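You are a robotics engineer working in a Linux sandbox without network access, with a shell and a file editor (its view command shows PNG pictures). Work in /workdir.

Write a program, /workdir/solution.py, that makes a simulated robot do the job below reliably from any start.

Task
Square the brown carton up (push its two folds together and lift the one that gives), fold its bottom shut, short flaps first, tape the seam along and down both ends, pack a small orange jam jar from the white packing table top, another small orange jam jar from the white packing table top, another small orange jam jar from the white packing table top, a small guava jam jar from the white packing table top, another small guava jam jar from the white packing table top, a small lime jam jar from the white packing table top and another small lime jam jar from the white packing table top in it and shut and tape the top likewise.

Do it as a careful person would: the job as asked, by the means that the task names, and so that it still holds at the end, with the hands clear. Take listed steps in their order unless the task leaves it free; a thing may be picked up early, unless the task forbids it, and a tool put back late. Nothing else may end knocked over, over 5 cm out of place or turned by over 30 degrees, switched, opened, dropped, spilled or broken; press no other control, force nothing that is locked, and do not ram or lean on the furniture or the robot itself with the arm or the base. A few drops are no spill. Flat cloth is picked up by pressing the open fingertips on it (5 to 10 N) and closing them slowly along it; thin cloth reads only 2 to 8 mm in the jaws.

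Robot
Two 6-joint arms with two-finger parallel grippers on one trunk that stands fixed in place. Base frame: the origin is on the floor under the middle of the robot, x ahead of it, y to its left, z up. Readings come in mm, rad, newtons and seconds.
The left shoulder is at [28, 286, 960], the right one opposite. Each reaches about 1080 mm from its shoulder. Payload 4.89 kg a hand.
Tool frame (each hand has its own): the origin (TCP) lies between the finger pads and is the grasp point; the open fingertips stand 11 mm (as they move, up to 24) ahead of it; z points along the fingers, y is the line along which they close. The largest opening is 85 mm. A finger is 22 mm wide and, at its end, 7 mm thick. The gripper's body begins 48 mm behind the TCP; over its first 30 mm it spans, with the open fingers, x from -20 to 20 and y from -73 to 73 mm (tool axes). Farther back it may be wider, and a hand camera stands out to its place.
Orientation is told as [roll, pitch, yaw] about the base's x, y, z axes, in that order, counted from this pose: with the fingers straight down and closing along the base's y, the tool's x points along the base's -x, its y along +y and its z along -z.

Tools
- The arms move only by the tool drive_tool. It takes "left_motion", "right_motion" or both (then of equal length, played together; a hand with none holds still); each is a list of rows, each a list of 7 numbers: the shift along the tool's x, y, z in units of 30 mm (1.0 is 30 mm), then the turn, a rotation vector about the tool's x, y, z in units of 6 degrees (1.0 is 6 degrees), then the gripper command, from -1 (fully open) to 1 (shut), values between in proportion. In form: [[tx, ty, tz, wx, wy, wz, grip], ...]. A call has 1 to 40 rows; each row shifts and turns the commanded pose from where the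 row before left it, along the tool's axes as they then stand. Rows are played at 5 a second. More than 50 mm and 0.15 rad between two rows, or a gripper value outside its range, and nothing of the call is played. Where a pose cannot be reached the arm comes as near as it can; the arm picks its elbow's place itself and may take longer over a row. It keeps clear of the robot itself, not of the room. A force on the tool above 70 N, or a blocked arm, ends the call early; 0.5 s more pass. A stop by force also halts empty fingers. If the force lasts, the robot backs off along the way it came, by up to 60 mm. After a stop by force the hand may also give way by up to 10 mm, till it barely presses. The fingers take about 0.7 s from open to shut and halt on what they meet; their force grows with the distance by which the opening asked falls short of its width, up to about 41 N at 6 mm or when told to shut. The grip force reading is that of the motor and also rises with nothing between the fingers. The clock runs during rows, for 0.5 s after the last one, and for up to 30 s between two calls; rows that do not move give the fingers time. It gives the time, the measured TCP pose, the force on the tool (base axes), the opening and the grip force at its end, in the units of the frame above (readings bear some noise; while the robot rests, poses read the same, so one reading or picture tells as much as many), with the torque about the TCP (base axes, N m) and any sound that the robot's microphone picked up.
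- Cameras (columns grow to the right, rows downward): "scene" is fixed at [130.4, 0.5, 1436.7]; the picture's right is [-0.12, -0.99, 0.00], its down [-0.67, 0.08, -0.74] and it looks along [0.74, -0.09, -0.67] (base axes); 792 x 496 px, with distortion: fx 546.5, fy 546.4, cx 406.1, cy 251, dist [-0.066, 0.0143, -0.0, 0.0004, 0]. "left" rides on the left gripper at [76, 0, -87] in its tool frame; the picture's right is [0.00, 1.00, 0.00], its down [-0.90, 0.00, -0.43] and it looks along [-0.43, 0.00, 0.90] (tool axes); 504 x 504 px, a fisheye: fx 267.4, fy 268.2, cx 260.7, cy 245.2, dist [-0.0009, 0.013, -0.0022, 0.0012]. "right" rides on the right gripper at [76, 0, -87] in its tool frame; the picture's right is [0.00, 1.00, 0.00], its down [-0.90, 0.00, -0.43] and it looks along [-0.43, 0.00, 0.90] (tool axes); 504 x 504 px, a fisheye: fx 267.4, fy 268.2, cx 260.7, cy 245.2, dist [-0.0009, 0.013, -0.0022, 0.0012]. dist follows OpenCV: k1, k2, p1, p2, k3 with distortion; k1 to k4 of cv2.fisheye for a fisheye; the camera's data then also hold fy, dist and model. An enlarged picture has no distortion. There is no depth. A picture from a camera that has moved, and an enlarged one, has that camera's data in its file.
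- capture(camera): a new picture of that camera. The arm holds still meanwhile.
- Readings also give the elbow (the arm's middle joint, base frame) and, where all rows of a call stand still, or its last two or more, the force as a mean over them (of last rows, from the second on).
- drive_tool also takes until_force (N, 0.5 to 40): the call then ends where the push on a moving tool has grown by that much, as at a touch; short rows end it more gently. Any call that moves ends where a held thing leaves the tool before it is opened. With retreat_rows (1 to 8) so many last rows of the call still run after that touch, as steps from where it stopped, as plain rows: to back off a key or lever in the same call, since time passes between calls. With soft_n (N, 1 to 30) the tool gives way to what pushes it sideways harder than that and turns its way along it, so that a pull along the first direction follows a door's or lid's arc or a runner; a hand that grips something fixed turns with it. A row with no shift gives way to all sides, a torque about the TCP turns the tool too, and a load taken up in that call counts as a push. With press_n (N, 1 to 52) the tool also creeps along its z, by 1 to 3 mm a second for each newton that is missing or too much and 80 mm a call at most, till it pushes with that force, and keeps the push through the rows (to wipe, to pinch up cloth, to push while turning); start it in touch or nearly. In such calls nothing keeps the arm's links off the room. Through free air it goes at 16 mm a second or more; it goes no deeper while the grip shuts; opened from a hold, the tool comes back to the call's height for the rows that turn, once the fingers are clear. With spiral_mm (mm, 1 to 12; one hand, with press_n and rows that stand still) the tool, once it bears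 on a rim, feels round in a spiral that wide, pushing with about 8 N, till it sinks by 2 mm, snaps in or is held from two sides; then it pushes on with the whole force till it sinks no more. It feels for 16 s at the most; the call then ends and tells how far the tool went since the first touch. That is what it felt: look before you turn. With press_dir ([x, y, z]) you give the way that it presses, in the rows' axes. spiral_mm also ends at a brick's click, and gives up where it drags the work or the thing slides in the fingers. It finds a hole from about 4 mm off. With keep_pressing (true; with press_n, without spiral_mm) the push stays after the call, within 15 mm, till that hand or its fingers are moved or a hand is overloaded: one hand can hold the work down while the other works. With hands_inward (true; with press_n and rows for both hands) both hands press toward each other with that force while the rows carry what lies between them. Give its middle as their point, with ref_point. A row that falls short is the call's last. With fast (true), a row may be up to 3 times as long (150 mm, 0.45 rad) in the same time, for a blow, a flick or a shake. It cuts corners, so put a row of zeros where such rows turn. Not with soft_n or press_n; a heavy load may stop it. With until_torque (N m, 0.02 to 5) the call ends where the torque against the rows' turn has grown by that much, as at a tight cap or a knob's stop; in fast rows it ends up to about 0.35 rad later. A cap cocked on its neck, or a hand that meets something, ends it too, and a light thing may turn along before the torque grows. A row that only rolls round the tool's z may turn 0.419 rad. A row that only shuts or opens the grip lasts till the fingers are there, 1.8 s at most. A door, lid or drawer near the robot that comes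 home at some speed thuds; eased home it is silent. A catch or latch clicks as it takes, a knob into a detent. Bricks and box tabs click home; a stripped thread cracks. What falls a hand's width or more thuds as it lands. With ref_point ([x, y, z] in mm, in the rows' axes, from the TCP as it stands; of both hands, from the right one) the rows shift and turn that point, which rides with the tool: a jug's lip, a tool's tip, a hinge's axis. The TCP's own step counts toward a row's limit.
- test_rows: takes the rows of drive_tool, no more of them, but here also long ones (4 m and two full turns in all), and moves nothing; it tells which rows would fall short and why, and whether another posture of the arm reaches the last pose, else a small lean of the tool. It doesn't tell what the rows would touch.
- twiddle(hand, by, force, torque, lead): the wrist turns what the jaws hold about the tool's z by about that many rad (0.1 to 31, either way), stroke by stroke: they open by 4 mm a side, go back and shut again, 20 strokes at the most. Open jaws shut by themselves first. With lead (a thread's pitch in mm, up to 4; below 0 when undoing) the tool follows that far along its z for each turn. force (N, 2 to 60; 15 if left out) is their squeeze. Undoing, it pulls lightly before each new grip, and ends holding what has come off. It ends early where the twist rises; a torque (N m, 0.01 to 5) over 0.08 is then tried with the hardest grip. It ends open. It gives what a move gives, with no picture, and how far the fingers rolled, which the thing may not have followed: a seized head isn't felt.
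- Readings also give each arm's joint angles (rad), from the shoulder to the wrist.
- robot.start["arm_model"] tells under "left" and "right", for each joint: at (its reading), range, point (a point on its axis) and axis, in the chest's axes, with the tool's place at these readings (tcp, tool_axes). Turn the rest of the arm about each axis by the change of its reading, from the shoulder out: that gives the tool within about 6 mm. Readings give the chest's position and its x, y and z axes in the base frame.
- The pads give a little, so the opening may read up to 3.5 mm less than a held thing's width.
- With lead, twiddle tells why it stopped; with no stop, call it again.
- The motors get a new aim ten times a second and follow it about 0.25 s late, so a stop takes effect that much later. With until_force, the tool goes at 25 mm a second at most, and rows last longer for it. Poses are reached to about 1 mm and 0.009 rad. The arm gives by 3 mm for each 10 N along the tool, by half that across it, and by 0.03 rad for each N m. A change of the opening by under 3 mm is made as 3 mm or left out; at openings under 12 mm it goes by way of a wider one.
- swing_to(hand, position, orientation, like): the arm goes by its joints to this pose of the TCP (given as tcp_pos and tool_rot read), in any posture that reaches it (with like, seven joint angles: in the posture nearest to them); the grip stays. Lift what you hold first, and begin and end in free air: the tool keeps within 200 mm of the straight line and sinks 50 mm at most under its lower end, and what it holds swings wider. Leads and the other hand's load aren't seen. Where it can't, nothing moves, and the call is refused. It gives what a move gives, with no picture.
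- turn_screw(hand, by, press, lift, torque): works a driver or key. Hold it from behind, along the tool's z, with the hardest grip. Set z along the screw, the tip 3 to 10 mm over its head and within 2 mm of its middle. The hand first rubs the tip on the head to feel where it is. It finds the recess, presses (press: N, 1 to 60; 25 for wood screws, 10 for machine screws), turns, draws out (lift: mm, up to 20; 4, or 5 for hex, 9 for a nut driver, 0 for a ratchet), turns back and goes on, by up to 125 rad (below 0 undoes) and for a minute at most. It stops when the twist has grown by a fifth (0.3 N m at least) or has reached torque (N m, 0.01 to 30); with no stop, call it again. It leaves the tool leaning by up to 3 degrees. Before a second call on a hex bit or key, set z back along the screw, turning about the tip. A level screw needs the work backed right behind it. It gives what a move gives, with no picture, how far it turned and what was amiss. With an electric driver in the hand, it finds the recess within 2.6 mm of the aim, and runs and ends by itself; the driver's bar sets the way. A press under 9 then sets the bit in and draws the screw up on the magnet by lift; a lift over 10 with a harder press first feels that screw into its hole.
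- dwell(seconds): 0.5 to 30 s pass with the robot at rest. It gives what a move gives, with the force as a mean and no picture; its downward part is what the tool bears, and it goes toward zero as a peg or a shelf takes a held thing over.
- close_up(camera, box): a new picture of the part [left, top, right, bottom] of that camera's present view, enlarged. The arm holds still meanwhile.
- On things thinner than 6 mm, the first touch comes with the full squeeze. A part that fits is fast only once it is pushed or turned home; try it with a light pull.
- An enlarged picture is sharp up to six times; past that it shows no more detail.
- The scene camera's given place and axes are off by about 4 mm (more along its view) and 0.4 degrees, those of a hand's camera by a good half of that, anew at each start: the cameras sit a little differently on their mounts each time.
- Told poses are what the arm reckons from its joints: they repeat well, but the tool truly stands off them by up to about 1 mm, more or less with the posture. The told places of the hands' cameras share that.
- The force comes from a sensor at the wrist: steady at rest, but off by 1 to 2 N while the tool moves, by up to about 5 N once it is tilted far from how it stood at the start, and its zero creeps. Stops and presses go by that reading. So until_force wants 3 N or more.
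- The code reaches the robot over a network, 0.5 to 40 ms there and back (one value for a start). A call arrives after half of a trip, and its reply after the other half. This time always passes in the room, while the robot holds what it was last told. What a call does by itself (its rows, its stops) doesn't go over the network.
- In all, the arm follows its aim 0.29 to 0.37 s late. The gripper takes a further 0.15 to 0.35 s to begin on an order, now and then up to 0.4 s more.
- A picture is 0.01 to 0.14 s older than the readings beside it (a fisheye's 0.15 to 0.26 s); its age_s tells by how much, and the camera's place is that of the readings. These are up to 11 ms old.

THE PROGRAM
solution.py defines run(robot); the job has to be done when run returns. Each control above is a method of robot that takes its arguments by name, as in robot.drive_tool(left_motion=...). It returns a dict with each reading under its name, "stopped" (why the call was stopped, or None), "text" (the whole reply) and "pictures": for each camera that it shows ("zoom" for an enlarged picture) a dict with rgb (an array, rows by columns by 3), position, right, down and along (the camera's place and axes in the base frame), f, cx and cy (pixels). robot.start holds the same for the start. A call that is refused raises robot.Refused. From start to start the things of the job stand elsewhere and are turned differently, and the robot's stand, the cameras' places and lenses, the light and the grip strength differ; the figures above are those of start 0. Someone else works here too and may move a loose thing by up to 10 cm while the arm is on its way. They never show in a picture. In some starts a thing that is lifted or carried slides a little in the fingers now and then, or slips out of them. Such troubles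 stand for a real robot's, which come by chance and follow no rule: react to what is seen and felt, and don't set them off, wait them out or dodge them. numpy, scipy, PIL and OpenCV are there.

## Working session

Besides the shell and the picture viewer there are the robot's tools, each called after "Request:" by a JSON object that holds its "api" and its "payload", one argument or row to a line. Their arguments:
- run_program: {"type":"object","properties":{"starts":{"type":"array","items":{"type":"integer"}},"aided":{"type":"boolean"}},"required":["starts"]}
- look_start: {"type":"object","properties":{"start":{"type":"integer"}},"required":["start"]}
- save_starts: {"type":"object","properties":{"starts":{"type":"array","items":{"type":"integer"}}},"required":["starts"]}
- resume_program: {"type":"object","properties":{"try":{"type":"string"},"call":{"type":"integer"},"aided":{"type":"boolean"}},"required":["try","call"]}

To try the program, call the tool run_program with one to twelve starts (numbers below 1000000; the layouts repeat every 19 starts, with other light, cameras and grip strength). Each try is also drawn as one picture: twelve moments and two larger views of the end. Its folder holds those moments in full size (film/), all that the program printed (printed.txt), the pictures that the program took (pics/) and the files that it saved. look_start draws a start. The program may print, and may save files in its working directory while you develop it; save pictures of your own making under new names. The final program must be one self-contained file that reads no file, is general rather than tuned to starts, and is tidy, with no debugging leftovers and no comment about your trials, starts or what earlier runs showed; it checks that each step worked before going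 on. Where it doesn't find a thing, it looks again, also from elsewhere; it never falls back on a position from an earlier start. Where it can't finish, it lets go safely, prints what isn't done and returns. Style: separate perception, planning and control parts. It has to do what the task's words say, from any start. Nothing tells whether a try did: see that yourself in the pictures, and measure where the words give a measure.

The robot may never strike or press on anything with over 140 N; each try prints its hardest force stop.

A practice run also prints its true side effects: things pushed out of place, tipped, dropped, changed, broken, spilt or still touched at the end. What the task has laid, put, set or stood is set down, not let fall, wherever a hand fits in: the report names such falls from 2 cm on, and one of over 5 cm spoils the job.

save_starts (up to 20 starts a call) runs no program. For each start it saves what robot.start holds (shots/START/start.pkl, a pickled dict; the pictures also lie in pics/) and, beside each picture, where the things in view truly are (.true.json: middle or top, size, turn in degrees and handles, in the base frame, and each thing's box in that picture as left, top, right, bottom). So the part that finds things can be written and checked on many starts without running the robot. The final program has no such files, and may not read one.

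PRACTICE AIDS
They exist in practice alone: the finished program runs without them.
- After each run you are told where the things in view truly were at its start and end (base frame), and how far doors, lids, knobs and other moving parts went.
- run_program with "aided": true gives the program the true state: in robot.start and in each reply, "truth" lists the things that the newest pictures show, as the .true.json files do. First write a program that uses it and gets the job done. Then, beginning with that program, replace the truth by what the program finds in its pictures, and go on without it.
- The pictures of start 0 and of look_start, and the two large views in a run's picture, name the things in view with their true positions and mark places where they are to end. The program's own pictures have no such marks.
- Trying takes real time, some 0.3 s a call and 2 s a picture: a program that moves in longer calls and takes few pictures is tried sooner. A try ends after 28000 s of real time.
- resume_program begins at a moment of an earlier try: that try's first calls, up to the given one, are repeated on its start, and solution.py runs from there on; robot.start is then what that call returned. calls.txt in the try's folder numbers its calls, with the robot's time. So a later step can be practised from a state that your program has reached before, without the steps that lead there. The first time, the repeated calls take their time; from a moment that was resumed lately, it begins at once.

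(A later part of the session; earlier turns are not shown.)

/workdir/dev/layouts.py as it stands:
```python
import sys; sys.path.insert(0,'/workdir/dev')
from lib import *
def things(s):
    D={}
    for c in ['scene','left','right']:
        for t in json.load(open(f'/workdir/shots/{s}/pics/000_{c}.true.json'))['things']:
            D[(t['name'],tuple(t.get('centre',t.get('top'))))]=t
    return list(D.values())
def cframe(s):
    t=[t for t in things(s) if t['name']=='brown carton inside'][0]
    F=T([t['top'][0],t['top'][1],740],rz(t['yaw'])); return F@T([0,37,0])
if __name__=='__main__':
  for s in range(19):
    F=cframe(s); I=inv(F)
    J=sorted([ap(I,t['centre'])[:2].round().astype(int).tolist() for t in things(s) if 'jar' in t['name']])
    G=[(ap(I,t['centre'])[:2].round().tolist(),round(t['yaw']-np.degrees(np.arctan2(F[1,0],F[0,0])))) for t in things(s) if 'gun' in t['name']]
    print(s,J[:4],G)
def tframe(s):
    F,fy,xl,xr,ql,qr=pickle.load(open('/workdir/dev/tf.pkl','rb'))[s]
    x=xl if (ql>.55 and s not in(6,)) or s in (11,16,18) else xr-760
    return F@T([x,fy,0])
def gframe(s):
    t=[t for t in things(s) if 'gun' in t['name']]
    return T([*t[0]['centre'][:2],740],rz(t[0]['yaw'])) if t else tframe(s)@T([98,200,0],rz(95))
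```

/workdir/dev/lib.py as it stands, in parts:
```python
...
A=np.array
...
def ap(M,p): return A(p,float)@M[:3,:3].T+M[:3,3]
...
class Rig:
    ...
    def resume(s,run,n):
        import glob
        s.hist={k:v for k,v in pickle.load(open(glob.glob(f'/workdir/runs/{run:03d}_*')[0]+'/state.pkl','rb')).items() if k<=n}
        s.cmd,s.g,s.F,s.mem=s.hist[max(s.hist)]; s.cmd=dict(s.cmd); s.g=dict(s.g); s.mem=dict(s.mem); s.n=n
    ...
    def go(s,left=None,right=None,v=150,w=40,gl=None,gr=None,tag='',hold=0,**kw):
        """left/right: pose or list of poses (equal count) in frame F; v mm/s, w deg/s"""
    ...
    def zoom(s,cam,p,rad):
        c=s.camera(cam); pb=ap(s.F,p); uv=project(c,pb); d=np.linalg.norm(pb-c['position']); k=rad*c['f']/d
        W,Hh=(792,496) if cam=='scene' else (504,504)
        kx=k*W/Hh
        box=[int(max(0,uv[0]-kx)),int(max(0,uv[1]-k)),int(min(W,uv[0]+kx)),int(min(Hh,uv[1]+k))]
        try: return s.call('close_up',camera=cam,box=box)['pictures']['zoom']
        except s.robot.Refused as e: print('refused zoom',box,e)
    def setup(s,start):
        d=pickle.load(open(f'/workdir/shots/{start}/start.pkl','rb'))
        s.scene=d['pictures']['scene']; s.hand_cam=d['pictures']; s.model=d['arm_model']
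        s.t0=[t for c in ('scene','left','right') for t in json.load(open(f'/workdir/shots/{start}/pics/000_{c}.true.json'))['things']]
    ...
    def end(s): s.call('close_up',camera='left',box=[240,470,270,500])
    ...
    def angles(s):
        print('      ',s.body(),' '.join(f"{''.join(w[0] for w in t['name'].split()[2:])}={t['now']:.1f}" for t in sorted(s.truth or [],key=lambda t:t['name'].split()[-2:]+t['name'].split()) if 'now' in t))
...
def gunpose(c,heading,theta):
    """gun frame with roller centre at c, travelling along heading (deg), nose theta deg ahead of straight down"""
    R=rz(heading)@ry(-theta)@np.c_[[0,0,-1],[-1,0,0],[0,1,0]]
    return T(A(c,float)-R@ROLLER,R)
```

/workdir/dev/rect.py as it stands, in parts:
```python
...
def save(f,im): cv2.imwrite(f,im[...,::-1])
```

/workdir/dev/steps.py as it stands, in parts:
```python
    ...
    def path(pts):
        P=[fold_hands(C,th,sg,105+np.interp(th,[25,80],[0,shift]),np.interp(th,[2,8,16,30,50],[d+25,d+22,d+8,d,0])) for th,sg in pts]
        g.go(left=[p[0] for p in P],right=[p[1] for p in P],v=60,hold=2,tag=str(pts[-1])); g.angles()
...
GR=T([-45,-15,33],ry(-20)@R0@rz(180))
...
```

```bash
cd /workdir; cat runs/020_start12/log.txt | cut -c1-300; cat shots/12/pics/000_scene.true.json | head -c 5000
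```

```text
[78] t=135  L p[329.5 -94.5 267.1] f[-0.8  0.2 -8.9] g22.1/40 R p[367.2 179.3 181. ] f[-0.5  2.3 12.9] g50.4/1
[79] t=137  L p[331.2 -79.7 267.2] f[-0.8 -3.  -8.2] g22.1/40 R p[367.2 179.3 181. ] f[-0.3  3.  11.8] g50.4/1
[80] t=138 z-40 L p[330.6 -78.9 276.7] f[-0.5 -3.  -9.1] g22.1/40 R p[367.2 179.3 181. ] f[-0.2  3.2 12.4] g50.4/1
[81] t=139 z-30 L p[330.5 -79.2 286.5] f[-0.9 -2.6 -9. ] g22.1/40 R p[367.2 179.3 181. ] f[-0.4  3.  12.7] g50.4/2
[82] t=140 z-20 L p[330.7 -79.3 296.5] f[-0.8 -2.8 -9.1] g22.1/39 R p[367.2 179.3 181. ] f[-0.1  3.  12.2] g50.4/2
[83] t=142 z-10 L p[330.8 -79.1 306.5] f[-1.1 -2.9 -9. ] g22.1/40 R p[367.2 179.3 181. ] f[-0.1  3.  12.5] g50.4/1
[84] t=143 z0 L p[330.9 -79.1 316.9] f[-0.6 -2.7 -9. ] g22.1/40 R p[367.2 179.3 181. ] f[-0.   3.  12.2] g50.4/1
[85] t=144 z8 L p[331.1 -79.1 325. ] f[-0.8 -2.6 -8.6] g22.1/40 R p[367.2 179.3 181. ] f[-0.5  3.  12.4] g50.4/2
[86] t=147  L p[334.2 -42.7 347.4] f[-0.8 -0.1 -8.7] g22.1/40 R p[367.2 179.3 181. ] f[-0.2  2.8 12.4] g50.4/1
[87] t=150  L p[338.   -1.4 360. ] f[-0.7 -0.  -8.8] g22.1/40 R p[367.2 179.3 181. ] f[-0.4  2.9 12.3] g50.4/2
[88] t=154  L p[341.7  41.6 363.2] f[-0.4 -0.6 -9. ] g22.1/40 R p[367.2 179.3 181. ] f[-0.3  3.  12.6] g50.4/1
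[89] t=155  L p[342.7  56.5 362. ] f[-0.7 -0.7 -6.3] g22.1/40 R p[367.2 179.3 181. ] f[-0.4  3.  12.2] g50.4/2
[90] t=157  L p[344.9  76.4 362.2] f[-0.8 -0.9 -4.7] g22.1/40 R p[367.2 179.3 180.9] f[-0.3  3.  11.7] g50.4/2
[91] t=159  L p[346.3  96.7 361.9] f[-0.9 -0.9 -5.8] g22.1/40 R p[367.2 179.3 180.9] f[-0.1  3.3 12.1] g50.4/1
       c[427.2 125.4 114. ] yaw85 tilt90 bw=90.5 bbf=90.3 fbf=90.3 lbf=90.0 lw=89.5 ftf=0.6
   gun true [-65.4  -2.5 168. ] nominal [-62.2 -29.  168.7] [894.0, 1228.0]
[93] t=160  L p[346.7  96.5 362.3] f[-0.4 -0.9 -4.1] g22.1/40 R p[386.5 178.7 205.5] f[-0.6  1.8  2. ] g50.4/0
       c[435.  123.3 114. ] yaw82 tilt90 bw=90.4 bbf=66.0 fbf=90.0 lbf=89.7 lw=89.6 ftf=1.6
[94] t=162  L p[345.9  96.6 361.5] f[-2.3 -0.8 -5.1] g22.1/40 R p[417.   77.1 210.9] f[0.6 2.3 1. ] g50.4/0
[95] t=164  L p[346.4  96.4 361.7] f[-0.8 -0.4 -7.6] g22.1/40 R p[417.4  77.2 180.4] f[-0.7  1.1 13.1] g50.4/1
       c[435.7 122.6 114. ] yaw82 tilt90 bw=90.4 bbf=51.9 fbf=90.0 lbf=89.7 lw=89.6 ftf=2.0
[96] t=167  L p[351.4 144.4 358.6] f[ -0.5  -5.6 -10.1] g22.1/40 R p[417.6  77.9 180.4] f[-0.7  3.1 13.2] g50.9/3
[97] t=170  L p[356.1 195.  354.8] f[-0.9 -0.6 -7.3] g22.1/40 R p[418.1  78.8 180.5] f[ 0.3  5.1 12.5] g50.9/3
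[98] t=172  L p[360.3 243.8 348.2] f[ 0.1 -1.2 -9.3] g22.1/40 R p[418.1  78.7 180.5] f[-0.3  4.5 13.2] g50.9/2
[99] t=175  L p[364.8 291.6 339.9] f[ 0.1 -1.4 -9.3] g22.1/40 R p[418.   78.6 180.5] f[-0.4  4.4 12.9] g50.9/2
[100] t=178  L p[368.8 338.8 329.2] f[-0.7 -1.6 -9.3] g22.1/40 R p[417.9  78.5 180.5] f[-0.4  3.6 13.1] g50.9/2
       c[436.4 124.7 114. ] yaw82 tilt90 bw=90.6 bbf=40.7 fbf=90.0 lbf=89.7 lw=89.4 ftf=2.1
   gun true [159.7  -3.4 154. ] nominal [164.3 -29.  154.8] [893.0, 1202.0]
{"time_s": 0.0, "things": [{"name": "brown carton", "centre": [582.0, 14.0, 742.0], "size": [210.0, 86.0, 4.0], "yaw": -35.0, "tilt": 0, "foot_top_z": [740.0, 743.0], "box": [264, 336, 364, 407]}, {"name": "small orange jam jar", "centre": [832.0, -280.0, 766.0], "size": [43.0, 43.0, 52.0], "yaw": -36.0, "tilt": 0, "foot_top_z": [740.0, 792.0], "box": [468, 205, 492, 238]}, {"name": "brown carton inside", "top": [560.0, -16.0, 813.0], "size": [198.0, 128.0], "yaw": -35.0}, {"name": "small orange jam jar", "centre": [811.0, -145.0, 766.0], "size": [43.0, 43.0, 52.0], "yaw": -53.0, "tilt": 0, "foot_top_z": [740.0, 792.0], "box": [400, 216, 423, 250]}, {"name": "small orange jam jar", "centre": [767.0, -218.0, 766.0], "size": [43.0, 43.0, 52.0], "yaw": -56.0, "tilt": 0, "foot_top_z": [740.0, 792.0], "box": [441, 229, 466, 264]}, {"name": "small guava jam jar", "centre": [903.0, -209.0, 766.0], "size": [43.0, 43.0, 52.0], "yaw": -46.0, "tilt": 0, "foot_top_z": [740.0, 792.0], "box": [428, 185, 450, 218]}, {"name": "small guava jam jar", "centre": [848.0, -90.0, 766.0], "size": [43.0, 43.0, 52.0], "yaw": -47.0, "tilt": 0, "foot_top_z": [740.0, 792.0], "box": [370, 206, 392, 239]}, {"name": "small lime jam jar", "centre": [899.0, -42.0, 766.0], "size": [43.0, 43.0, 52.0], "yaw": -34.0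, "tilt": 0, "foot_top_z": [740.0, 792.0], "box": [344, 192, 368, 224]}, {"name": "small lime jam jar", "centre": [975.0, -122.0, 766.0], "size": [43.0, 43.0, 52.0], "yaw": -31.0, "tilt": 0, "foot_top_z": [740.0, 792.0], "box": [382, 168, 403, 199]}, {"name": "brown carton back bottom flap", "centre": [650.0, -131.0, 751.0], "handles": [[662.0, -173.0, 751.0]], "moves": "turns", "axis": [0.82, -0.58, 0.0], "pivot": [671.0, -102.0, 751.0], "now": 0.0, "shut_open": [90.0, 0.0], "box": [363, 259, 458, 354]}, {"name": "red tape gun", "centre": [492.0, 234.0, 769.0], "size": [307.0, 125.0, 58.0], "yaw": 50.0, "tilt": 0, "foot_top_z": [740.0, 798.0], "handles": [[446.0, 151.0, 769.0]], "box": [107, 311, 263, 450]}, {"name": "brown carton left top flap", "centre": [596.0, 96.0, 748.0], "handles": [[612.0, 118.0, 748.0]], "moves": "turns", "axis": [-0.82, 0.58, -0.03], "pivot": [576.0, 66.0, 748.0], "now": 0.0, "shut_open": [90.0, 0.0], "box": [232, 302, 319, 380]}, {"name": "brown carton front top flap", "centre": [627.0, 78.0, 742.0], "handles": [[643.0, 101.0, 742.0]], "moves": "turns", "axis": [0.82, -0.58, 0.0], "pivot": [606.0, 49.0, 742.0], "now": 0.0, "shut_open": [90.0, 0.0], "box": [231, 301, 318, 380]}, {"name": "brown carton left wall", "centre": [553.0, 34.0, 748.0], "moves": "turns", "axis": [-0.58, -0.82, 0.0], "pivot": [610.0, -6.0, 749.0], "now": 2.0, "shut_open": [90.0, 0.0], "box": [265, 317, 360, 404]}, {"name": "brown carton back wall", "centre": [696.0, -67.0, 751.0], "moves": "turns", "axis": [-0.58, -0.82, 0.0], "pivot": [781.0, -127.0, 749.0], "now": 178.0, "shut_open": [90.0, 0.0], "box": [318, 242, 425, 337]}, {"name": "brown carton front bottom flap", "centre": [536.0, -50.0, 742.0], "handles": [[493.0, -53.0, 742.0]], "moves": "turns", "axis": [-0.82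, 0.58, 0.0], "pivot": [557.0, -21.0, 742.0], "now": 0.0, "shut_open": [90.0, 0.0], "box": [311, 328, 421, 427]}]}
```

```bash
cd /workdir; cat runs/018_start12/solution.py; cat runs/018_start12/printed.txt | head -30; cat mz; cat lg; cat mont.py
```

```text
import sys,time; sys.path.insert(0,'/workdir/dev')
from steps import *
def run(robot):
    g=Rig(robot); g.setup(12); g.resume(17,69); K=g.mem['K']
    def look(): g.zoom('scene',[360,130,150],170); g.angles()
    G=inv(g.F)@gframe(12)
    g.go(right=g.by('right',[0,0,-3]),hold=2)
    g.go(left=G@GR@T([0,0,-120]),v=200,w=60); g.go(left=G@GR); g.grip(left=0,rows=2)
    g.go(left=T([0,0,150])@G@GR,v=100)
    hand=lambda x,z,th: K@gunpose([x,0,z],0,th)@GR
    g.go(left=T([-130,-40,60])@hand(-150,-45,20),w=40); g.go(left=hand(-150,-45,20),hold=2); look()
    def near(x=-110,z=-20): g.zoom('scene',ap(K,[x,0,z]),80)
    near()
    g.go(left=hand(-110,-45,20),until_force=4,v=15,tag='touch'); x=(inv(K)@g.aim('left')@inv(GR)@T(ROLLER))[0,3]; print('x',x); x+=1; g.mem['x']=x
    g.go(left=hand(x,-45,20),hold=2); near()
    g.go(left=hand(x,-25,20),v=25,hold=1); g.go(left=hand(x,-2,20),v=25,hold=1); near(); g.angles()
    r=-x-108.5+1
    for a in (30,60,90):
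        g.go(left=[hand(-106.5-(r+1)*np.cos(np.radians(b)),3+r*np.sin(np.radians(b)),20-b/4.5) for b in (a-15,a)],v=20,hold=1)
    g.go(left=hand(-80,3+r,0),v=25,hold=1);g.go(left=hand(-50,3+r,0),v=25,hold=1); near(-90,0); g.angles(); g.show('tape')
    g.end()
#!/bin/bash
# mz cols width [indices of zoom pictures of the last run, python slice]
d=$(ls -d /workdir/runs/* | tail -1)
python3 - "$d" "$1" "$2" "${3:-:-1}" <<'P'
import sys,glob,subprocess
d,c,w,sl=sys.argv[1:]
F=sorted(f for f in glob.glob(d+'/pics/*.png') if not f.split('/')[-1].startswith('000'))
F=[F[i] for i in eval(sl)] if sl[0]=='[' else eval('F['+sl+']')
subprocess.run(['python3','/workdir/mont.py','/workdir/view/m.png',c,w]+F); print([f.split('/')[-1] for f in F])
P
#!/bin/bash
d=$(ls -d /workdir/runs/* | tail -${2:-1} | head -1); echo $d; cut -c1-${W:-230} $d/log.txt | tail -${1:-60}
import sys
from PIL import Image, ImageDraw
# usage: mont.py out cols width files...
out,cols,w=sys.argv[1],int(sys.argv[2]),int(sys.argv[3]); fs=sys.argv[4:]
ims=[Image.open(f).convert('RGB') for f in fs]
ims=[im.resize((w,int(im.height*w/im.width)),Image.LANCZOS) for im in ims]
rows=[ims[i:i+cols] for i in range(0,len(ims),cols)]
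H=sum(max(i.height for i in r) for r in rows)
M=Image.new('RGB',(w*cols,H));y=0;k=0
for r in rows:
    for j,im in enumerate(r):
        ImageDraw.Draw(im).text((3,3),fs[k].split('/')[-1][:-4],fill=(255,255,0));k+=1
        M.paste(im,(j*w,y))
    y+=max(i.height for i in r)
M.save(out,quality=88)
```

View /workdir/runs/018_start12/pics/118_zoom.png

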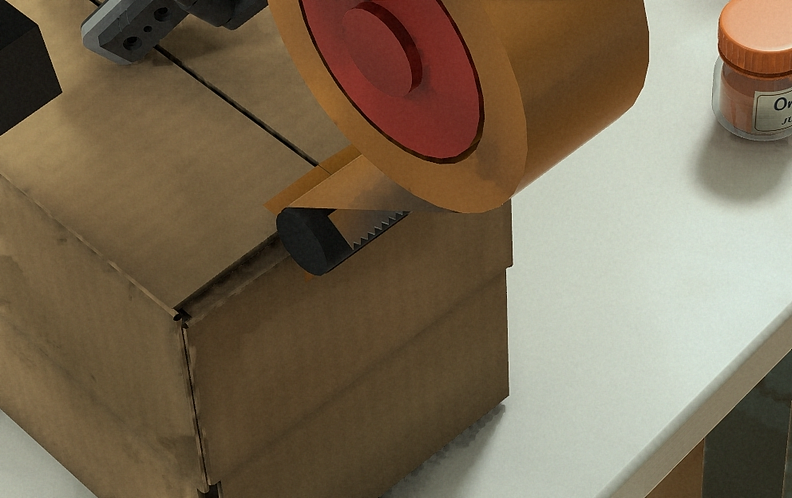

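View /workdir/runs/018_start12/pics/107_zoom.png

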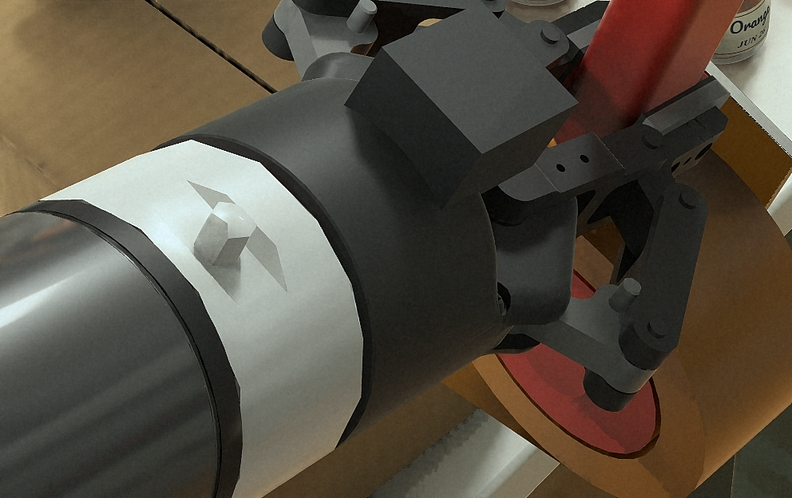

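```bash
cd /workdir; python3 mont.py view/m.png 2 790 runs/018_start12/pics/{103,104,111,119}_zoom.png
```

```text
(no output)
```

View /workdir/view/m.png

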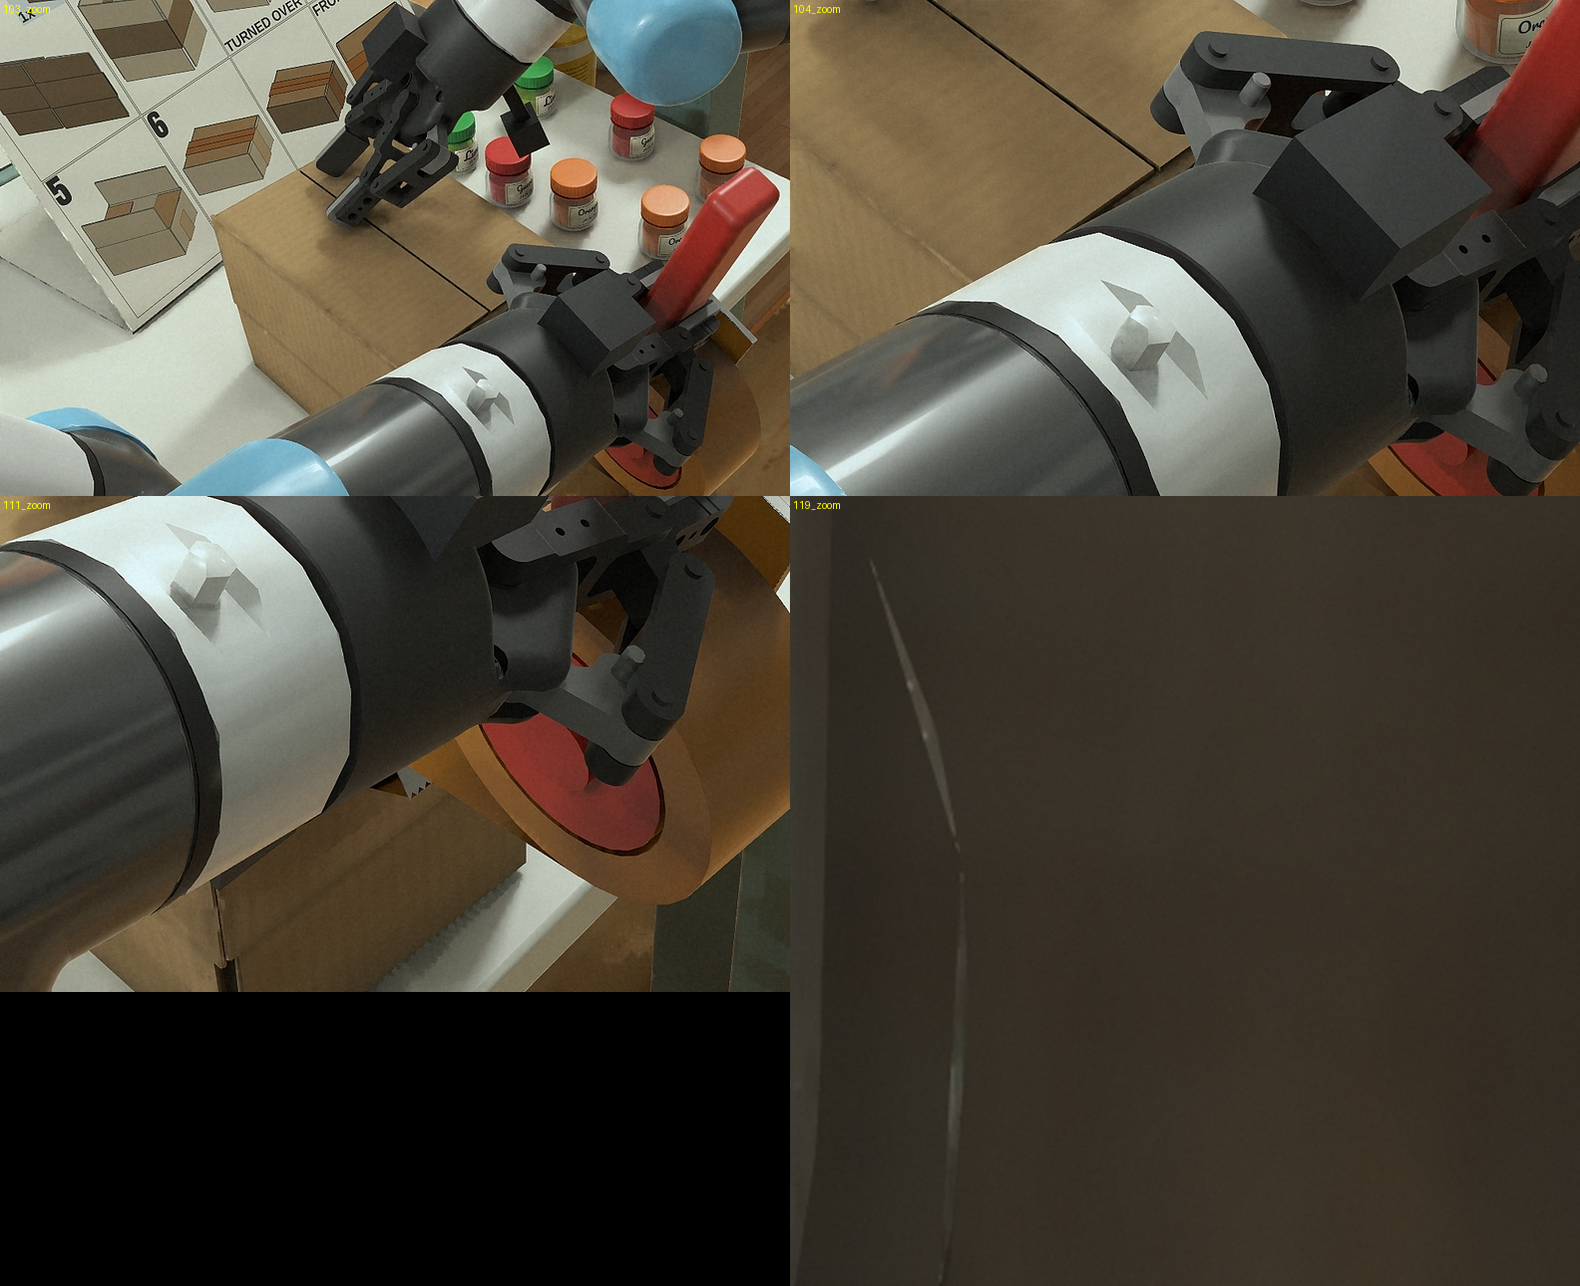

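View /workdir/runs/018_start12/film.png

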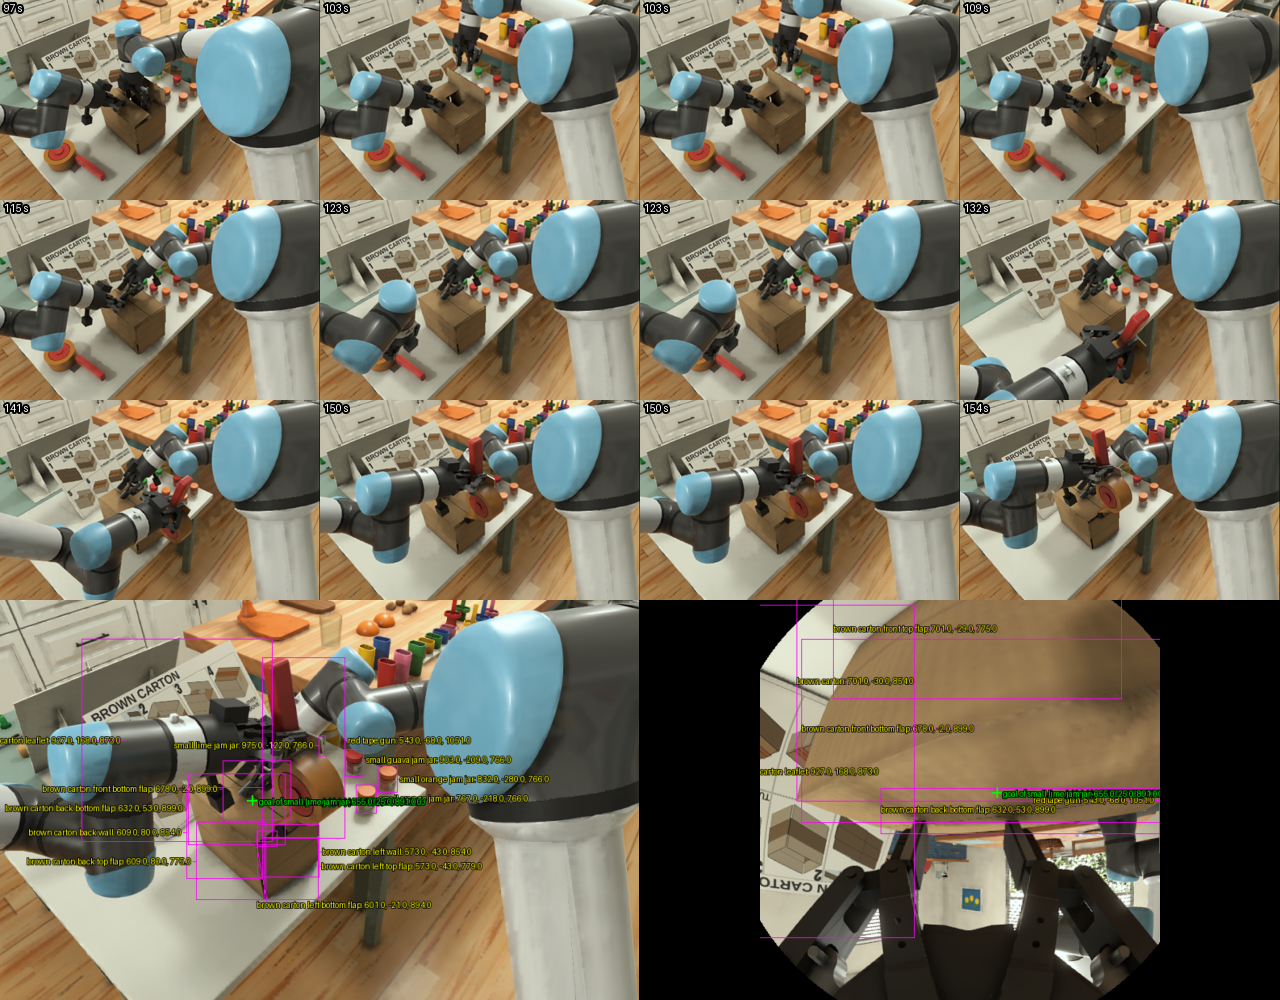

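```bash
cd /workdir; cat runs/019_start12/solution.py; cat runs/019_start12/log.txt | cut -c1-200; ls runs/00[2-9]*/pics | head -150 | tr '\n' ' '
```

```text
import sys,time; sys.path.insert(0,'/workdir/dev')
from steps import *
def run(robot):
    g=Rig(robot); g.setup(12); g.resume(18,77); K=g.mem['K']
    def look(): g.zoom('scene',[360,130,150],170); g.angles()
    hand=lambda x,z,th: K@gunpose([x,0,z],0,th)@GR
    def near(x=-110,z=-20): g.zoom('scene',ap(K,[x,0,z]),80)
    def gun(x,z,th):
        t=[t for t in g.truth if 'gun' in t['name']]
        if t: print('   gun true',ap(inv(K)@inv(g.F),t[0]['centre']),'nominal',gunpose([x,0,z],0,th)[:3,3],t[0]['foot_top_z'])
    g.shot('scene'); gun(-150,-45,20)
    g.go(left=hand(-150,-50,50),hold=2); g.shot('scene'); gun(-150,-50,50)
    for x in (-122,-118,-115,-112):
        g.go(left=hand(x,-50,50),v=30,hold=2); gun(x,-50,50)
    for z in (-40,-30,-20,-10,0):
        g.go(left=hand(-114,z,50),v=25,hold=1)
    for a in (30,60,90):
        g.go(left=[hand(-105-9*np.cos(np.radians(b))-1.5*np.sin(np.radians(2*b)),3+12*np.sin(np.radians(b)),50-b/2.25) for b in (a-15,a)],v=20,hold=1)
    g.go(left=hand(-80,14,10),v=25,hold=1);g.go(left=hand(-50,14,10),v=25,hold=1); near(-90,0); g.angles(); gun(-50,14,10)
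    g.end()
   gun true [-247.9   -2.2   68. ] nominal [-245.9  -29.    70.7] [793.0, 1129.0]
[79] t=136  L p[ 321.5 -182.9  196. ] f[-0.4  0.8 -8.8] g22.1/40 R p[367.2 179.3 181. ] f[-0.2  2.9 12.5] g50.4/1
   gun true [-292.6   -2.5   -1. ] nominal [-290.9  -29.     2.3] [744.0, 1040.0]
[81] t=138  L p[ 324.6 -154.8  196.7] f[-0.7  0.3 -8.4] g22.1/40 R p[367.2 179.3 181. ] f[-0.3  2.5 12.4] g50.4/1
   gun true [-264.2   -2.9    0. ] nominal [-262.9  -29.     2.3] [745.0, 1040.0]
[82] t=139  L p[ 324.8 -151.5  196.4] f[-1.2 -3.9 -8.6] g22.1/40 R p[367.2 179.3 181. ] f[-0.1  3.5 12.4] g50.4/2
   gun true [-261.3   -2.6   -1. ] nominal [-258.9  -29.     2.3] [744.0, 1041.0]
[83] t=140  L p[ 324.8 -149.8  197.2] f[-1.8 -6.6 -7.9] g22.1/40 R p[367.2 179.7 180.9] f[-0.   5.4 12. ] g50.9/2
   gun true [-259.9   -2.5    0. ] nominal [-255.9  -29.     2.3] [743.0, 1042.0]
[84] t=142  L p[ 325.  -147.5  196.7] f[-1.8 -8.2 -7.7] g22.1/39 R p[367.2 180.2 180.9] f[-0.7  6.2 11.4] g50.9/2
   gun true [-258.5   -2.4   -1. ] nominal [-252.9  -29.     2.3] [741.0, 1042.0]
[85] t=143  L p[ 325.2 -147.7  206.1] f[-1.  -4.2 -9.3] g22.4/40 R p[367.2 180.2 180.9] f[ 0.1  5.9 11.3] g50.9/1
[86] t=144  L p[ 325.7 -148.   216.2] f[-1.  -3.3 -9.4] g22.4/39 R p[367.2 180.2 180.9] f[-0.4  5.7 11.7] g50.9/2
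[87] t=146  L p[ 324.7 -147.7  225.5] f[-1.5 -4.  -9.4] g22.4/40 R p[367.2 180.2 180.9] f[-0.4  6.  11.7] g50.9/2
[88] t=147  L p[ 324.7 -147.8  235.8] f[-1.6 -3.  -9.1] g22.4/40 R p[367.2 180.2 180.9] f[-0.7  5.7 11.5] g50.9/2
[89] t=148  L p[ 324.7 -147.9  245.7] f[-1.3 -3.6 -9.3] g22.4/40 R p[367.2 180.2 180.9] f[-0.8  5.8 11.6] g50.9/1
[90] t=152  L p[ 327.4 -121.2  290.9] f[-0.8 -1.8 -8.1] g22.4/40 R p[367.2 180.2 180.9] f[-0.2  5.6 11.3] g50.9/2
[91] t=155  L p[331.  -84.7 324.5] f[-0.8 -0.8 -7.5] g22.4/40 R p[367.2 180.2 180.9] f[-0.6  5.1 11.5] g50.9/2
[92] t=159  L p[334.4 -40.5 346.6] f[-0.9 -3.2 -4.3] g22.1/40 R p[367.2 180.1 180.9] f[-0.4  5.4 11.5] g50.9/2
[93] t=161  L p[336.1 -19.5 352. ] f[ -1.5 -12.8   6.9] g24.0/40 R p[367.  179.9 180.9] f[-0.3  6.1 10.6] g50.9/2
[94] t=163  L p[339.1  10.  354.5] f[ -0.8 -12.8  12.2] g28.0/40 R p[367.  179.9 180.9] f[-0.4  5.6 10.6] g50.9/2
       c[427.9 127.5 114. ] yaw85 tilt90 bw=90.2 bbf=90.3 fbf=90.3 lbf=90.0 rw=89.8 rtf=-0.0
   gun true [-144.7   -5.2  159. ] nominal [-124.3  -29.   144.6] [890.0, 1213.0]
runs/002_start4/pics: 000_left.json 000_left.png 000_right.json 000_right.png 000_scene.json 000_scene.png 001_zoom.json 001_zoom.png 002_zoom.json 002_zoom.png 003_zoom.json 003_zoom.png 004_zoom.json 004_zoom.png 005_zoom.json 005_zoom.png 006_zoom.json 006_zoom.png 007_zoom.json 007_zoom.png  runs/003_start4/pics: 000_left.json 000_left.png 000_right.json 000_right.png 000_scene.json 000_scene.png 002_left.json 002_left.png 004_zoom.json 004_zoom.png 007_zoom.json 007_zoom.png 009_zoom.json 009_zoom.png 010_zoom.json 010_zoom.png 013_zoom.json 013_zoom.png 016_zoom.json 016_zoom.png  runs/004_start0/pics: 000_left.json 000_left.png 000_right.json 000_right.png 000_scene.json 000_scene.png 009_zoom.json 009_zoom.png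 019_zoom.json 019_zoom.png  runs/005_start15/pics: 000_left.json 000_left.png 000_right.json 000_right.png 000_scene.json 000_scene.png 009_zoom.json 009_zoom.png 026_zoom.json 026_zoom.png 027_zoom.json 027_zoom.png  runs/006_start15/pics: 000_left.json 000_left.png 000_right.json 000_right.png 000_scene.json 000_scene.png 002_zoom.json 002_zoom.png 005_zoom.json 005_zoom.png 012_zoom.json 012_zoom.png 024_zoom.json 024_zoom.png 033_zoom.json 033_zoom.png 034_zoom.json 034_zoom.png  runs/007_start15/pics: 037_zoom.json 037_zoom.png 057_zoom.json 057_zoom.png  runs/008_start12/pics: 000_left.json 000_left.png 000_right.json 000_right.png 000_scene.json 000_scene.png 006_zoom.json 006_zoom.png 009_zoom.json 009_zoom.png 013_zoom.json 013_zoom.png 019_zoom.json 019_zoom.png 022_zoom.json 022_zoom.png 032_zoom.json 032_zoom.png 035_zoom.json 035_zoom.png 036_zoom.json 036_zoom.png 037_zoom.json 037_zoom.png  runs/009_start12/pics: 000_left.json 000_left.png 000_right.json 000_right.png 000_scene.json 000_scene.png 014_zoom.json 014_zoom.png 020_zoom.json 020_zoom.png 022_zoom.json 022_zoom.png 026_zoom.json 026_zoom.png 029_zoom.json 029_zoom.png 032_zoom.json 032_zoom.png 037_zoom.json 037_zoom.png 040_zoom.json 040_zoom.png 041_zoom.json 041_zoom.png 
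```

```bash
cd /workdir; python3 mont.py view/m.png 3 520 runs/003_start4/pics/{004,007,009,010,013,016}_zoom.png
```

```text
(no output)
```

View /workdir/view/m.png

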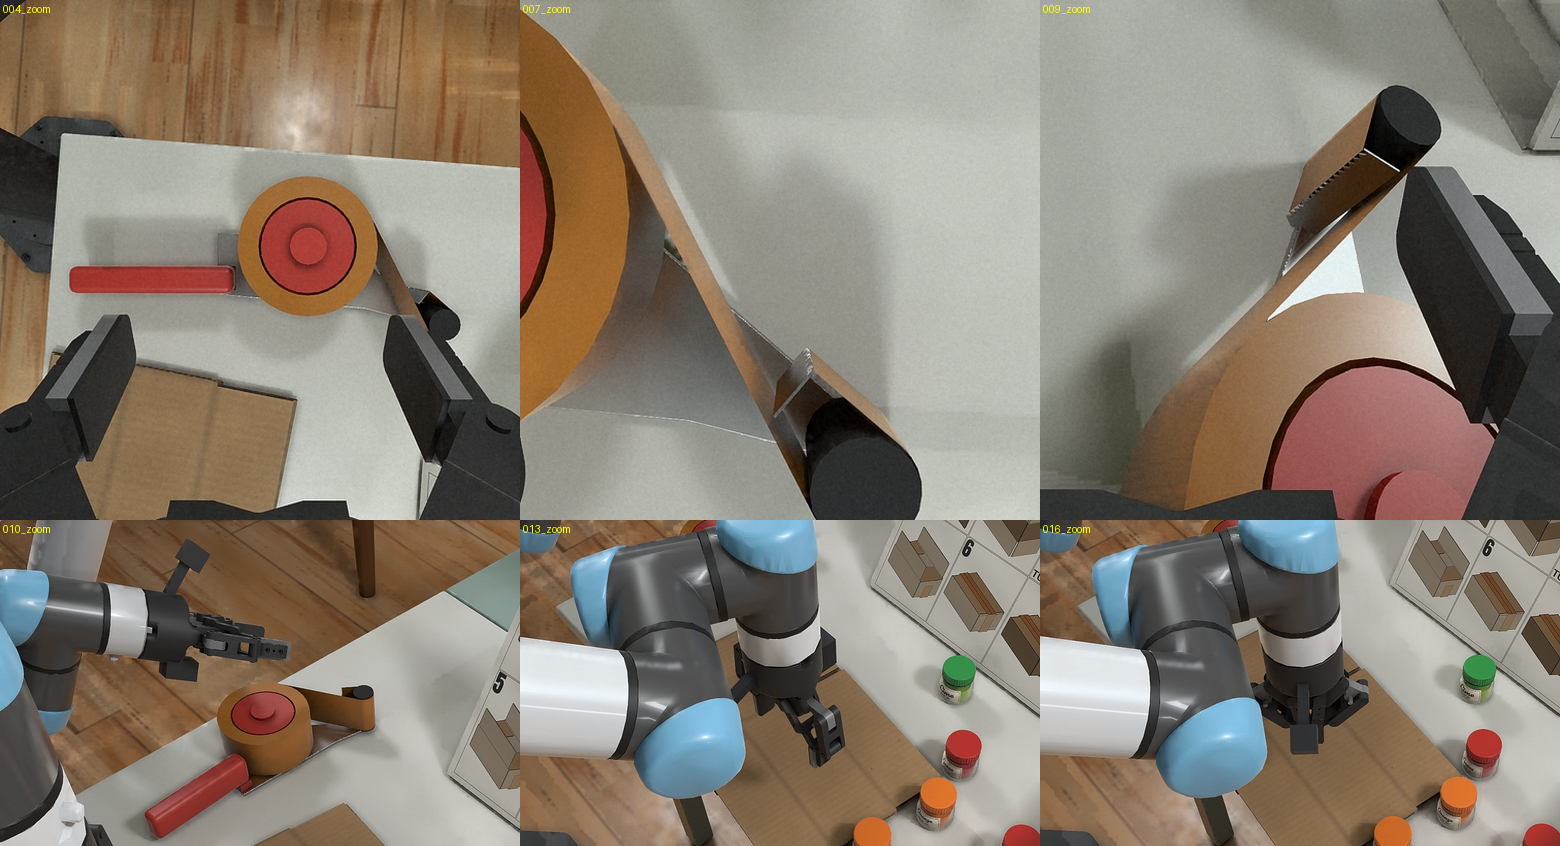

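```bash
cd /workdir; cat >> dev/steps.py <<'E'
def roller_cmd(c,n,N,th):
    """commanded roller centre (x,z) that puts the real one at c with push N against normal n"""
    a=np.radians(th+10.8); soft=A([np.cos(a),np.sin(a)]); n=A(n,float)
    return A(c,float)-N*(0.3*n+2.5*soft*(soft@n))+A([-0.8,2.3])
def seam_point(s):
    """roller centre and normal at path length s; s=0 at the near wall's top (z=0 reference), top from s=CORNER"""
    R=12; x0,zt=106.75,5.75; c=A([-x0+0.75,zt-2.5]); r=R+2.5; arc=r*np.pi/2; top=2*(x0-0.75)
    if s<0: return A([c[0]-r,c[1]+s]),A([-1.,0])
    if s<arc: b=s/r; n=A([-np.cos(b),np.sin(b)]); return c+r*n,n
    if s<arc+top: return A([c[0]+s-arc,c[1]+r]),A([0,1.])
    p,n=seam_point(2*arc+top-s-1e-6); return p*[-1,1],n*[-1,1]
E
cat > solution.py <<'E'
import sys,time; sys.path.insert(0,'/workdir/dev')
from steps import *
def run(robot):
    g=Rig(robot); g.setup(12); g.resume(18,77); K=g.mem['K']
    hand=lambda x,z,th: K@gunpose([x,0,z],0,th)@GR
    def near(x=-110,z=-20,r=80): g.zoom('scene',ap(K,[x,0,z]),r)
    th=lambda s:np.interp(s,[-25,10,40],[0,-20,-30])
    def at(s,N):
        c,n=seam_point(s); return hand(*roller_cmd(c,n,N,th(s)),th(s))
    g.go(left=at(-40,-4),hold=2,tag='free'); g.go(left=at(-40,4),v=20,hold=2,tag='on')
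    for s in (-32,-24,-16,-8,0,6,12,18,24,32,45,60):
        g.go(left=at(s,4),v=25,w=15,hold=1,tag=f's{s}')
    near(-90,0); g.angles()
    g.end()
E
```

```text
(no output)
```

Request:
{"api": "resume_program", "payload": {
  "try": "018_start12",
  "call": 77,
  "aided": true
}}

```text
start 12: the program ran to its end; ended at 155 s after 16 calls; force stops 0; side effects: parcel back bottom is still touched; parcel front bottom is still touched; parcel gun is still touched; picture: runs/021_start12/film.png
truly, at the start (base frame, mm): brown carton middle [582.0, 14.0, 742.0], turned -35.0 degrees; small orange jam jar middle [832.0, -280.0, 766.0], turned -36.0 degrees; brown carton inside top [560.0, -16.0, 813.0], turned -35.0 degrees; small orange jam jar middle [811.0, -145.0, 766.0], turned -53.0 degrees; small orange jam jar middle [767.0, -218.0, 766.0], turned -56.0 degrees; small guava jam jar middle [903.0, -209.0, 766.0], turned -46.0 degrees; small guava jam jar middle [848.0, -90.0, 766.0], turned -47.0 degrees; small lime jam jar middle [899.0, -42.0, 766.0], turned -34.0 degrees; small lime jam jar middle [975.0, -122.0, 766.0], turned -31.0 degrees; brown carton back bottom flap middle [650.0, -131.0, 751.0], turned to 0.0 degrees (shut 90.0, open 0.0); red tape gun middle [492.0, 234.0, 769.0], turned 50.0 degrees; brown carton left top flap middle [596.0, 96.0, 748.0], turned to 0.0 degrees (shut 90.0, open 0.0); brown carton front top flap middle [627.0, 78.0, 742.0], turned to 0.0 degrees (shut 90.0, open 0.0); brown carton left wall middle [553.0, 34.0, 748.0], turned to 2.0 degrees (shut 90.0, open 0.0); brown carton back wall middle [696.0, -67.0, 751.0], turned to 178.0 degrees (shut 90.0, open 0.0); brown carton front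 bottom flap middle [536.0, -50.0, 742.0], turned to 0.0 degrees (shut 90.0, open 0.0)
truly, at the end (base frame, mm): brown carton middle [675.0, -52.0, 854.0], turned 40.0 degrees; small orange jam jar middle [832.0, -280.0, 766.0], turned -36.0 degrees; brown carton inside top [629.0, 3.0, 891.0], turned 40.0 degrees; small orange jam jar middle [811.0, -145.0, 766.0], turned -53.0 degrees; small orange jam jar middle [767.0, -218.0, 766.0], turned -56.0 degrees; small guava jam jar middle [903.0, -209.0, 766.0], turned -46.0 degrees; small guava jam jar middle [848.0, -90.0, 766.0], turned -47.0 degrees; small lime jam jar middle [975.0, -122.0, 766.0], turned -31.0 degrees; brown carton front bottom flap middle [652.0, -25.0, 897.0], turned to 90.3 degrees (shut 90.0, open 0.0); brown carton back bottom flap middle [606.0, 31.0, 897.0], turned to 90.3 degrees (shut 90.0, open 0.0); red tape gun middle [598.0, -28.0, 1059.0], turned -127.0 degrees; brown carton back wall middle [583.0, 58.0, 854.0], turned to 90.5 degrees (shut 90.0, open 0.0); brown carton left bottom flap middle [575.0, -43.0, 893.0], turned to 90.0 degrees (shut 90.0, open 0.0); brown carton front top flap middle [675.0, -52.0, 775.0], turned to 0.6 degrees (shut 90.0, open 0.0); brown carton left wall middle [548.0, -66.0, 854.0], turned to 89.5 degrees (shut 90.0, open 0.0); brown carton back top flap middle [584.0, 58.0, 775.0], turned to 1.5 degrees (shut 90.0, open 0.0)
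truly, parts that move: brown carton back bottom flap turns from 90 (shut) to 0 (open) degrees: 0 at the start, 0 to 90.3 on the way, 90.3 at the end; brown carton left top flap turns from 90 (shut) to 0 (open) degrees: 0 at the start, 0 to 0 on the way, 0 at the end; brown carton front top flap turns from 90 (shut) to 0 (open) degrees: 0 at the start, 0 to 0.6 on the way, 0.6 at the end; brown carton left wall turns from 90 (shut) to 0 (open) degrees: 2 at the start, 2 to 89.5 on the way, 89.5 at the end; brown carton back wall turns from 90 (shut) to 0 (open) degrees: 178 at the start, 90.5 to 178 on the way, 90.5 at the end; brown carton front bottom flap turns from 90 (shut) to 0 (open) degrees: 0 at the start, 0 to 90.3 on the way, 90.3 at the end; brown carton right bottom flap turns from 90 (shut) to 0 (open) degrees: 90 at the start, 90 to 90 on the way, 90 at the end; brown carton right wall turns from 90 (shut) to 0 (open) degrees: 89.5 at the start, 89.5 to 89.5 on the way, 89.5 at the end
```

```bash
cd /workdir; ./lg 30; ./mz 1 790 -2:-1
```

```text
/workdir/runs/021_start12
[78] t=136 free L p[334.4 -34.7 303.9] f[-0.6 -0.  -8.8] g22.1/40 R p[367.2 179.3 181. ] f[-0.1  2.2 12.4] g50.4/1
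[79] t=138 on L p[336.6 -14.4 307.6] f[-1.2 -4.3 -9.3] g22.1/40 R p[367.2 179.3 181. ] f[-0.2  3.  12.3] g50.4/1
[80] t=139 s-32 L p[337.  -14.6 314.8] f[-1.  -3.8 -9.6] g22.1/40 R p[367.2 179.3 181. ] f[-0.4  3.3 12.8] g50.4/2
[81] t=140 s-24 L p[336.7 -13.  324. ] f[-1.8 -3.6 -9.1] g22.1/40 R p[367.2 179.3 181. ] f[ 0.1  3.4 12.7] g50.4/2
[82] t=142 s-16 L p[338.1   2.5 333.2] f[-1.2 -4.3 -8.4] g22.1/40 R p[367.2 179.3 180.9] f[ 0.1  3.3 12.1] g50.4/1
[83] t=144 s-8 L p[339.7  17.7 341.5] f[-1.  -4.2 -9.2] g22.1/40 R p[367.3 179.4 180.9] f[-0.   3.3 12.1] g50.9/1
[84] t=145 s0 L p[340.7  32.9 348.6] f[-0.7 -3.8 -8.9] g22.1/40 R p[367.3 179.4 180.9] f[-0.1  3.3 12.4] g50.9/1
[85] t=147 s6 L p[342.3  45.8 352.9] f[-0.8 -2.  -6.9] g22.1/40 R p[367.3 179.4 180.9] f[-0.   3.7 12.2] g50.9/2
[86] t=148 s12 L p[343.4  57.5 354.8] f[-0.7 -1.1 -8.9] g22.1/40 R p[367.3 179.4 180.9] f[-0.2  3.3 12.6] g50.9/2
[87] t=149 s18 L p[344.5  65.9 356.8] f[-0.6 -0.8 -9.1] g22.1/39 R p[367.3 179.4 180.9] f[-0.2  3.3 12. ] g50.9/1
[88] t=150 s24 L p[344.9  74.8 356.3] f[-0.7 -0.4 -8.8] g22.1/40 R p[367.3 179.4 180.9] f[-0.2  3.2 12.4] g50.9/2
[89] t=152 s32 L p[346.3  91.6 354.2] f[-0.7 -0.8 -9.3] g22.1/40 R p[367.3 179.4 180.9] f[ 0.2  3.3 12.4] g50.9/2
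[90] t=154 s45 L p[348.8 113.  351.4] f[-0.6 -1.3 -8.9] g22.1/40 R p[367.3 179.4 180.9] f[-0.4  2.8 12.1] g50.9/1
[91] t=155 s60 L p[350.  128.1 351.3] f[-0.9 -1.1 -9.4] g22.1/40 R p[367.3 179.4 180.9] f[-0.3  2.8 12.2] g50.9/2
       c[427.2 125.4 114. ] yaw85 tilt90 bw=90.5 bbf=90.3 fbf=90.3 lbf=90.0 lw=89.5 ftf=0.6
['123_zoom.png']
```

View /workdir/view/m.png

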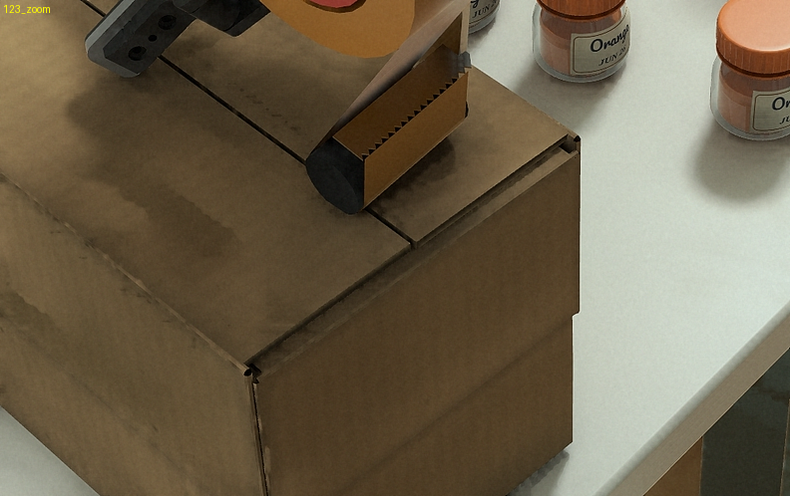

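```bash
cd /workdir; python3 -c "
from PIL import Image, ImageEnhance
im=Image.open('runs/018_start12/pics/118_zoom.png').convert('RGB').crop((220,110,480,310)).resize((1300,1000),Image.LANCZOS)
ImageEnhance.Brightness(im).enhance(1.8).save('view/m.png')"; cat runs/018_start12/pics/118_zoom.json | head -c 600; ls runs/018_start12/film
```

```text
{"position": [24.5, -57.4, 1452.7], "right": [-0.0915, -0.9958, 0.0], "down": [-0.672, 0.0617, -0.7379], "along": [0.7349, -0.0675, -0.6749], "f": 2396.6, "cx": 559.2, "cy": 86.4, "age_s": 0.027}00_97s.png
01_103s.png
02_103s.png
03_109s.png
04_115s.png
05_123s.png
06_123s.png
07_132s.png
08_141s.png
09_150s.png
10_150s.png
11_154s.png
```

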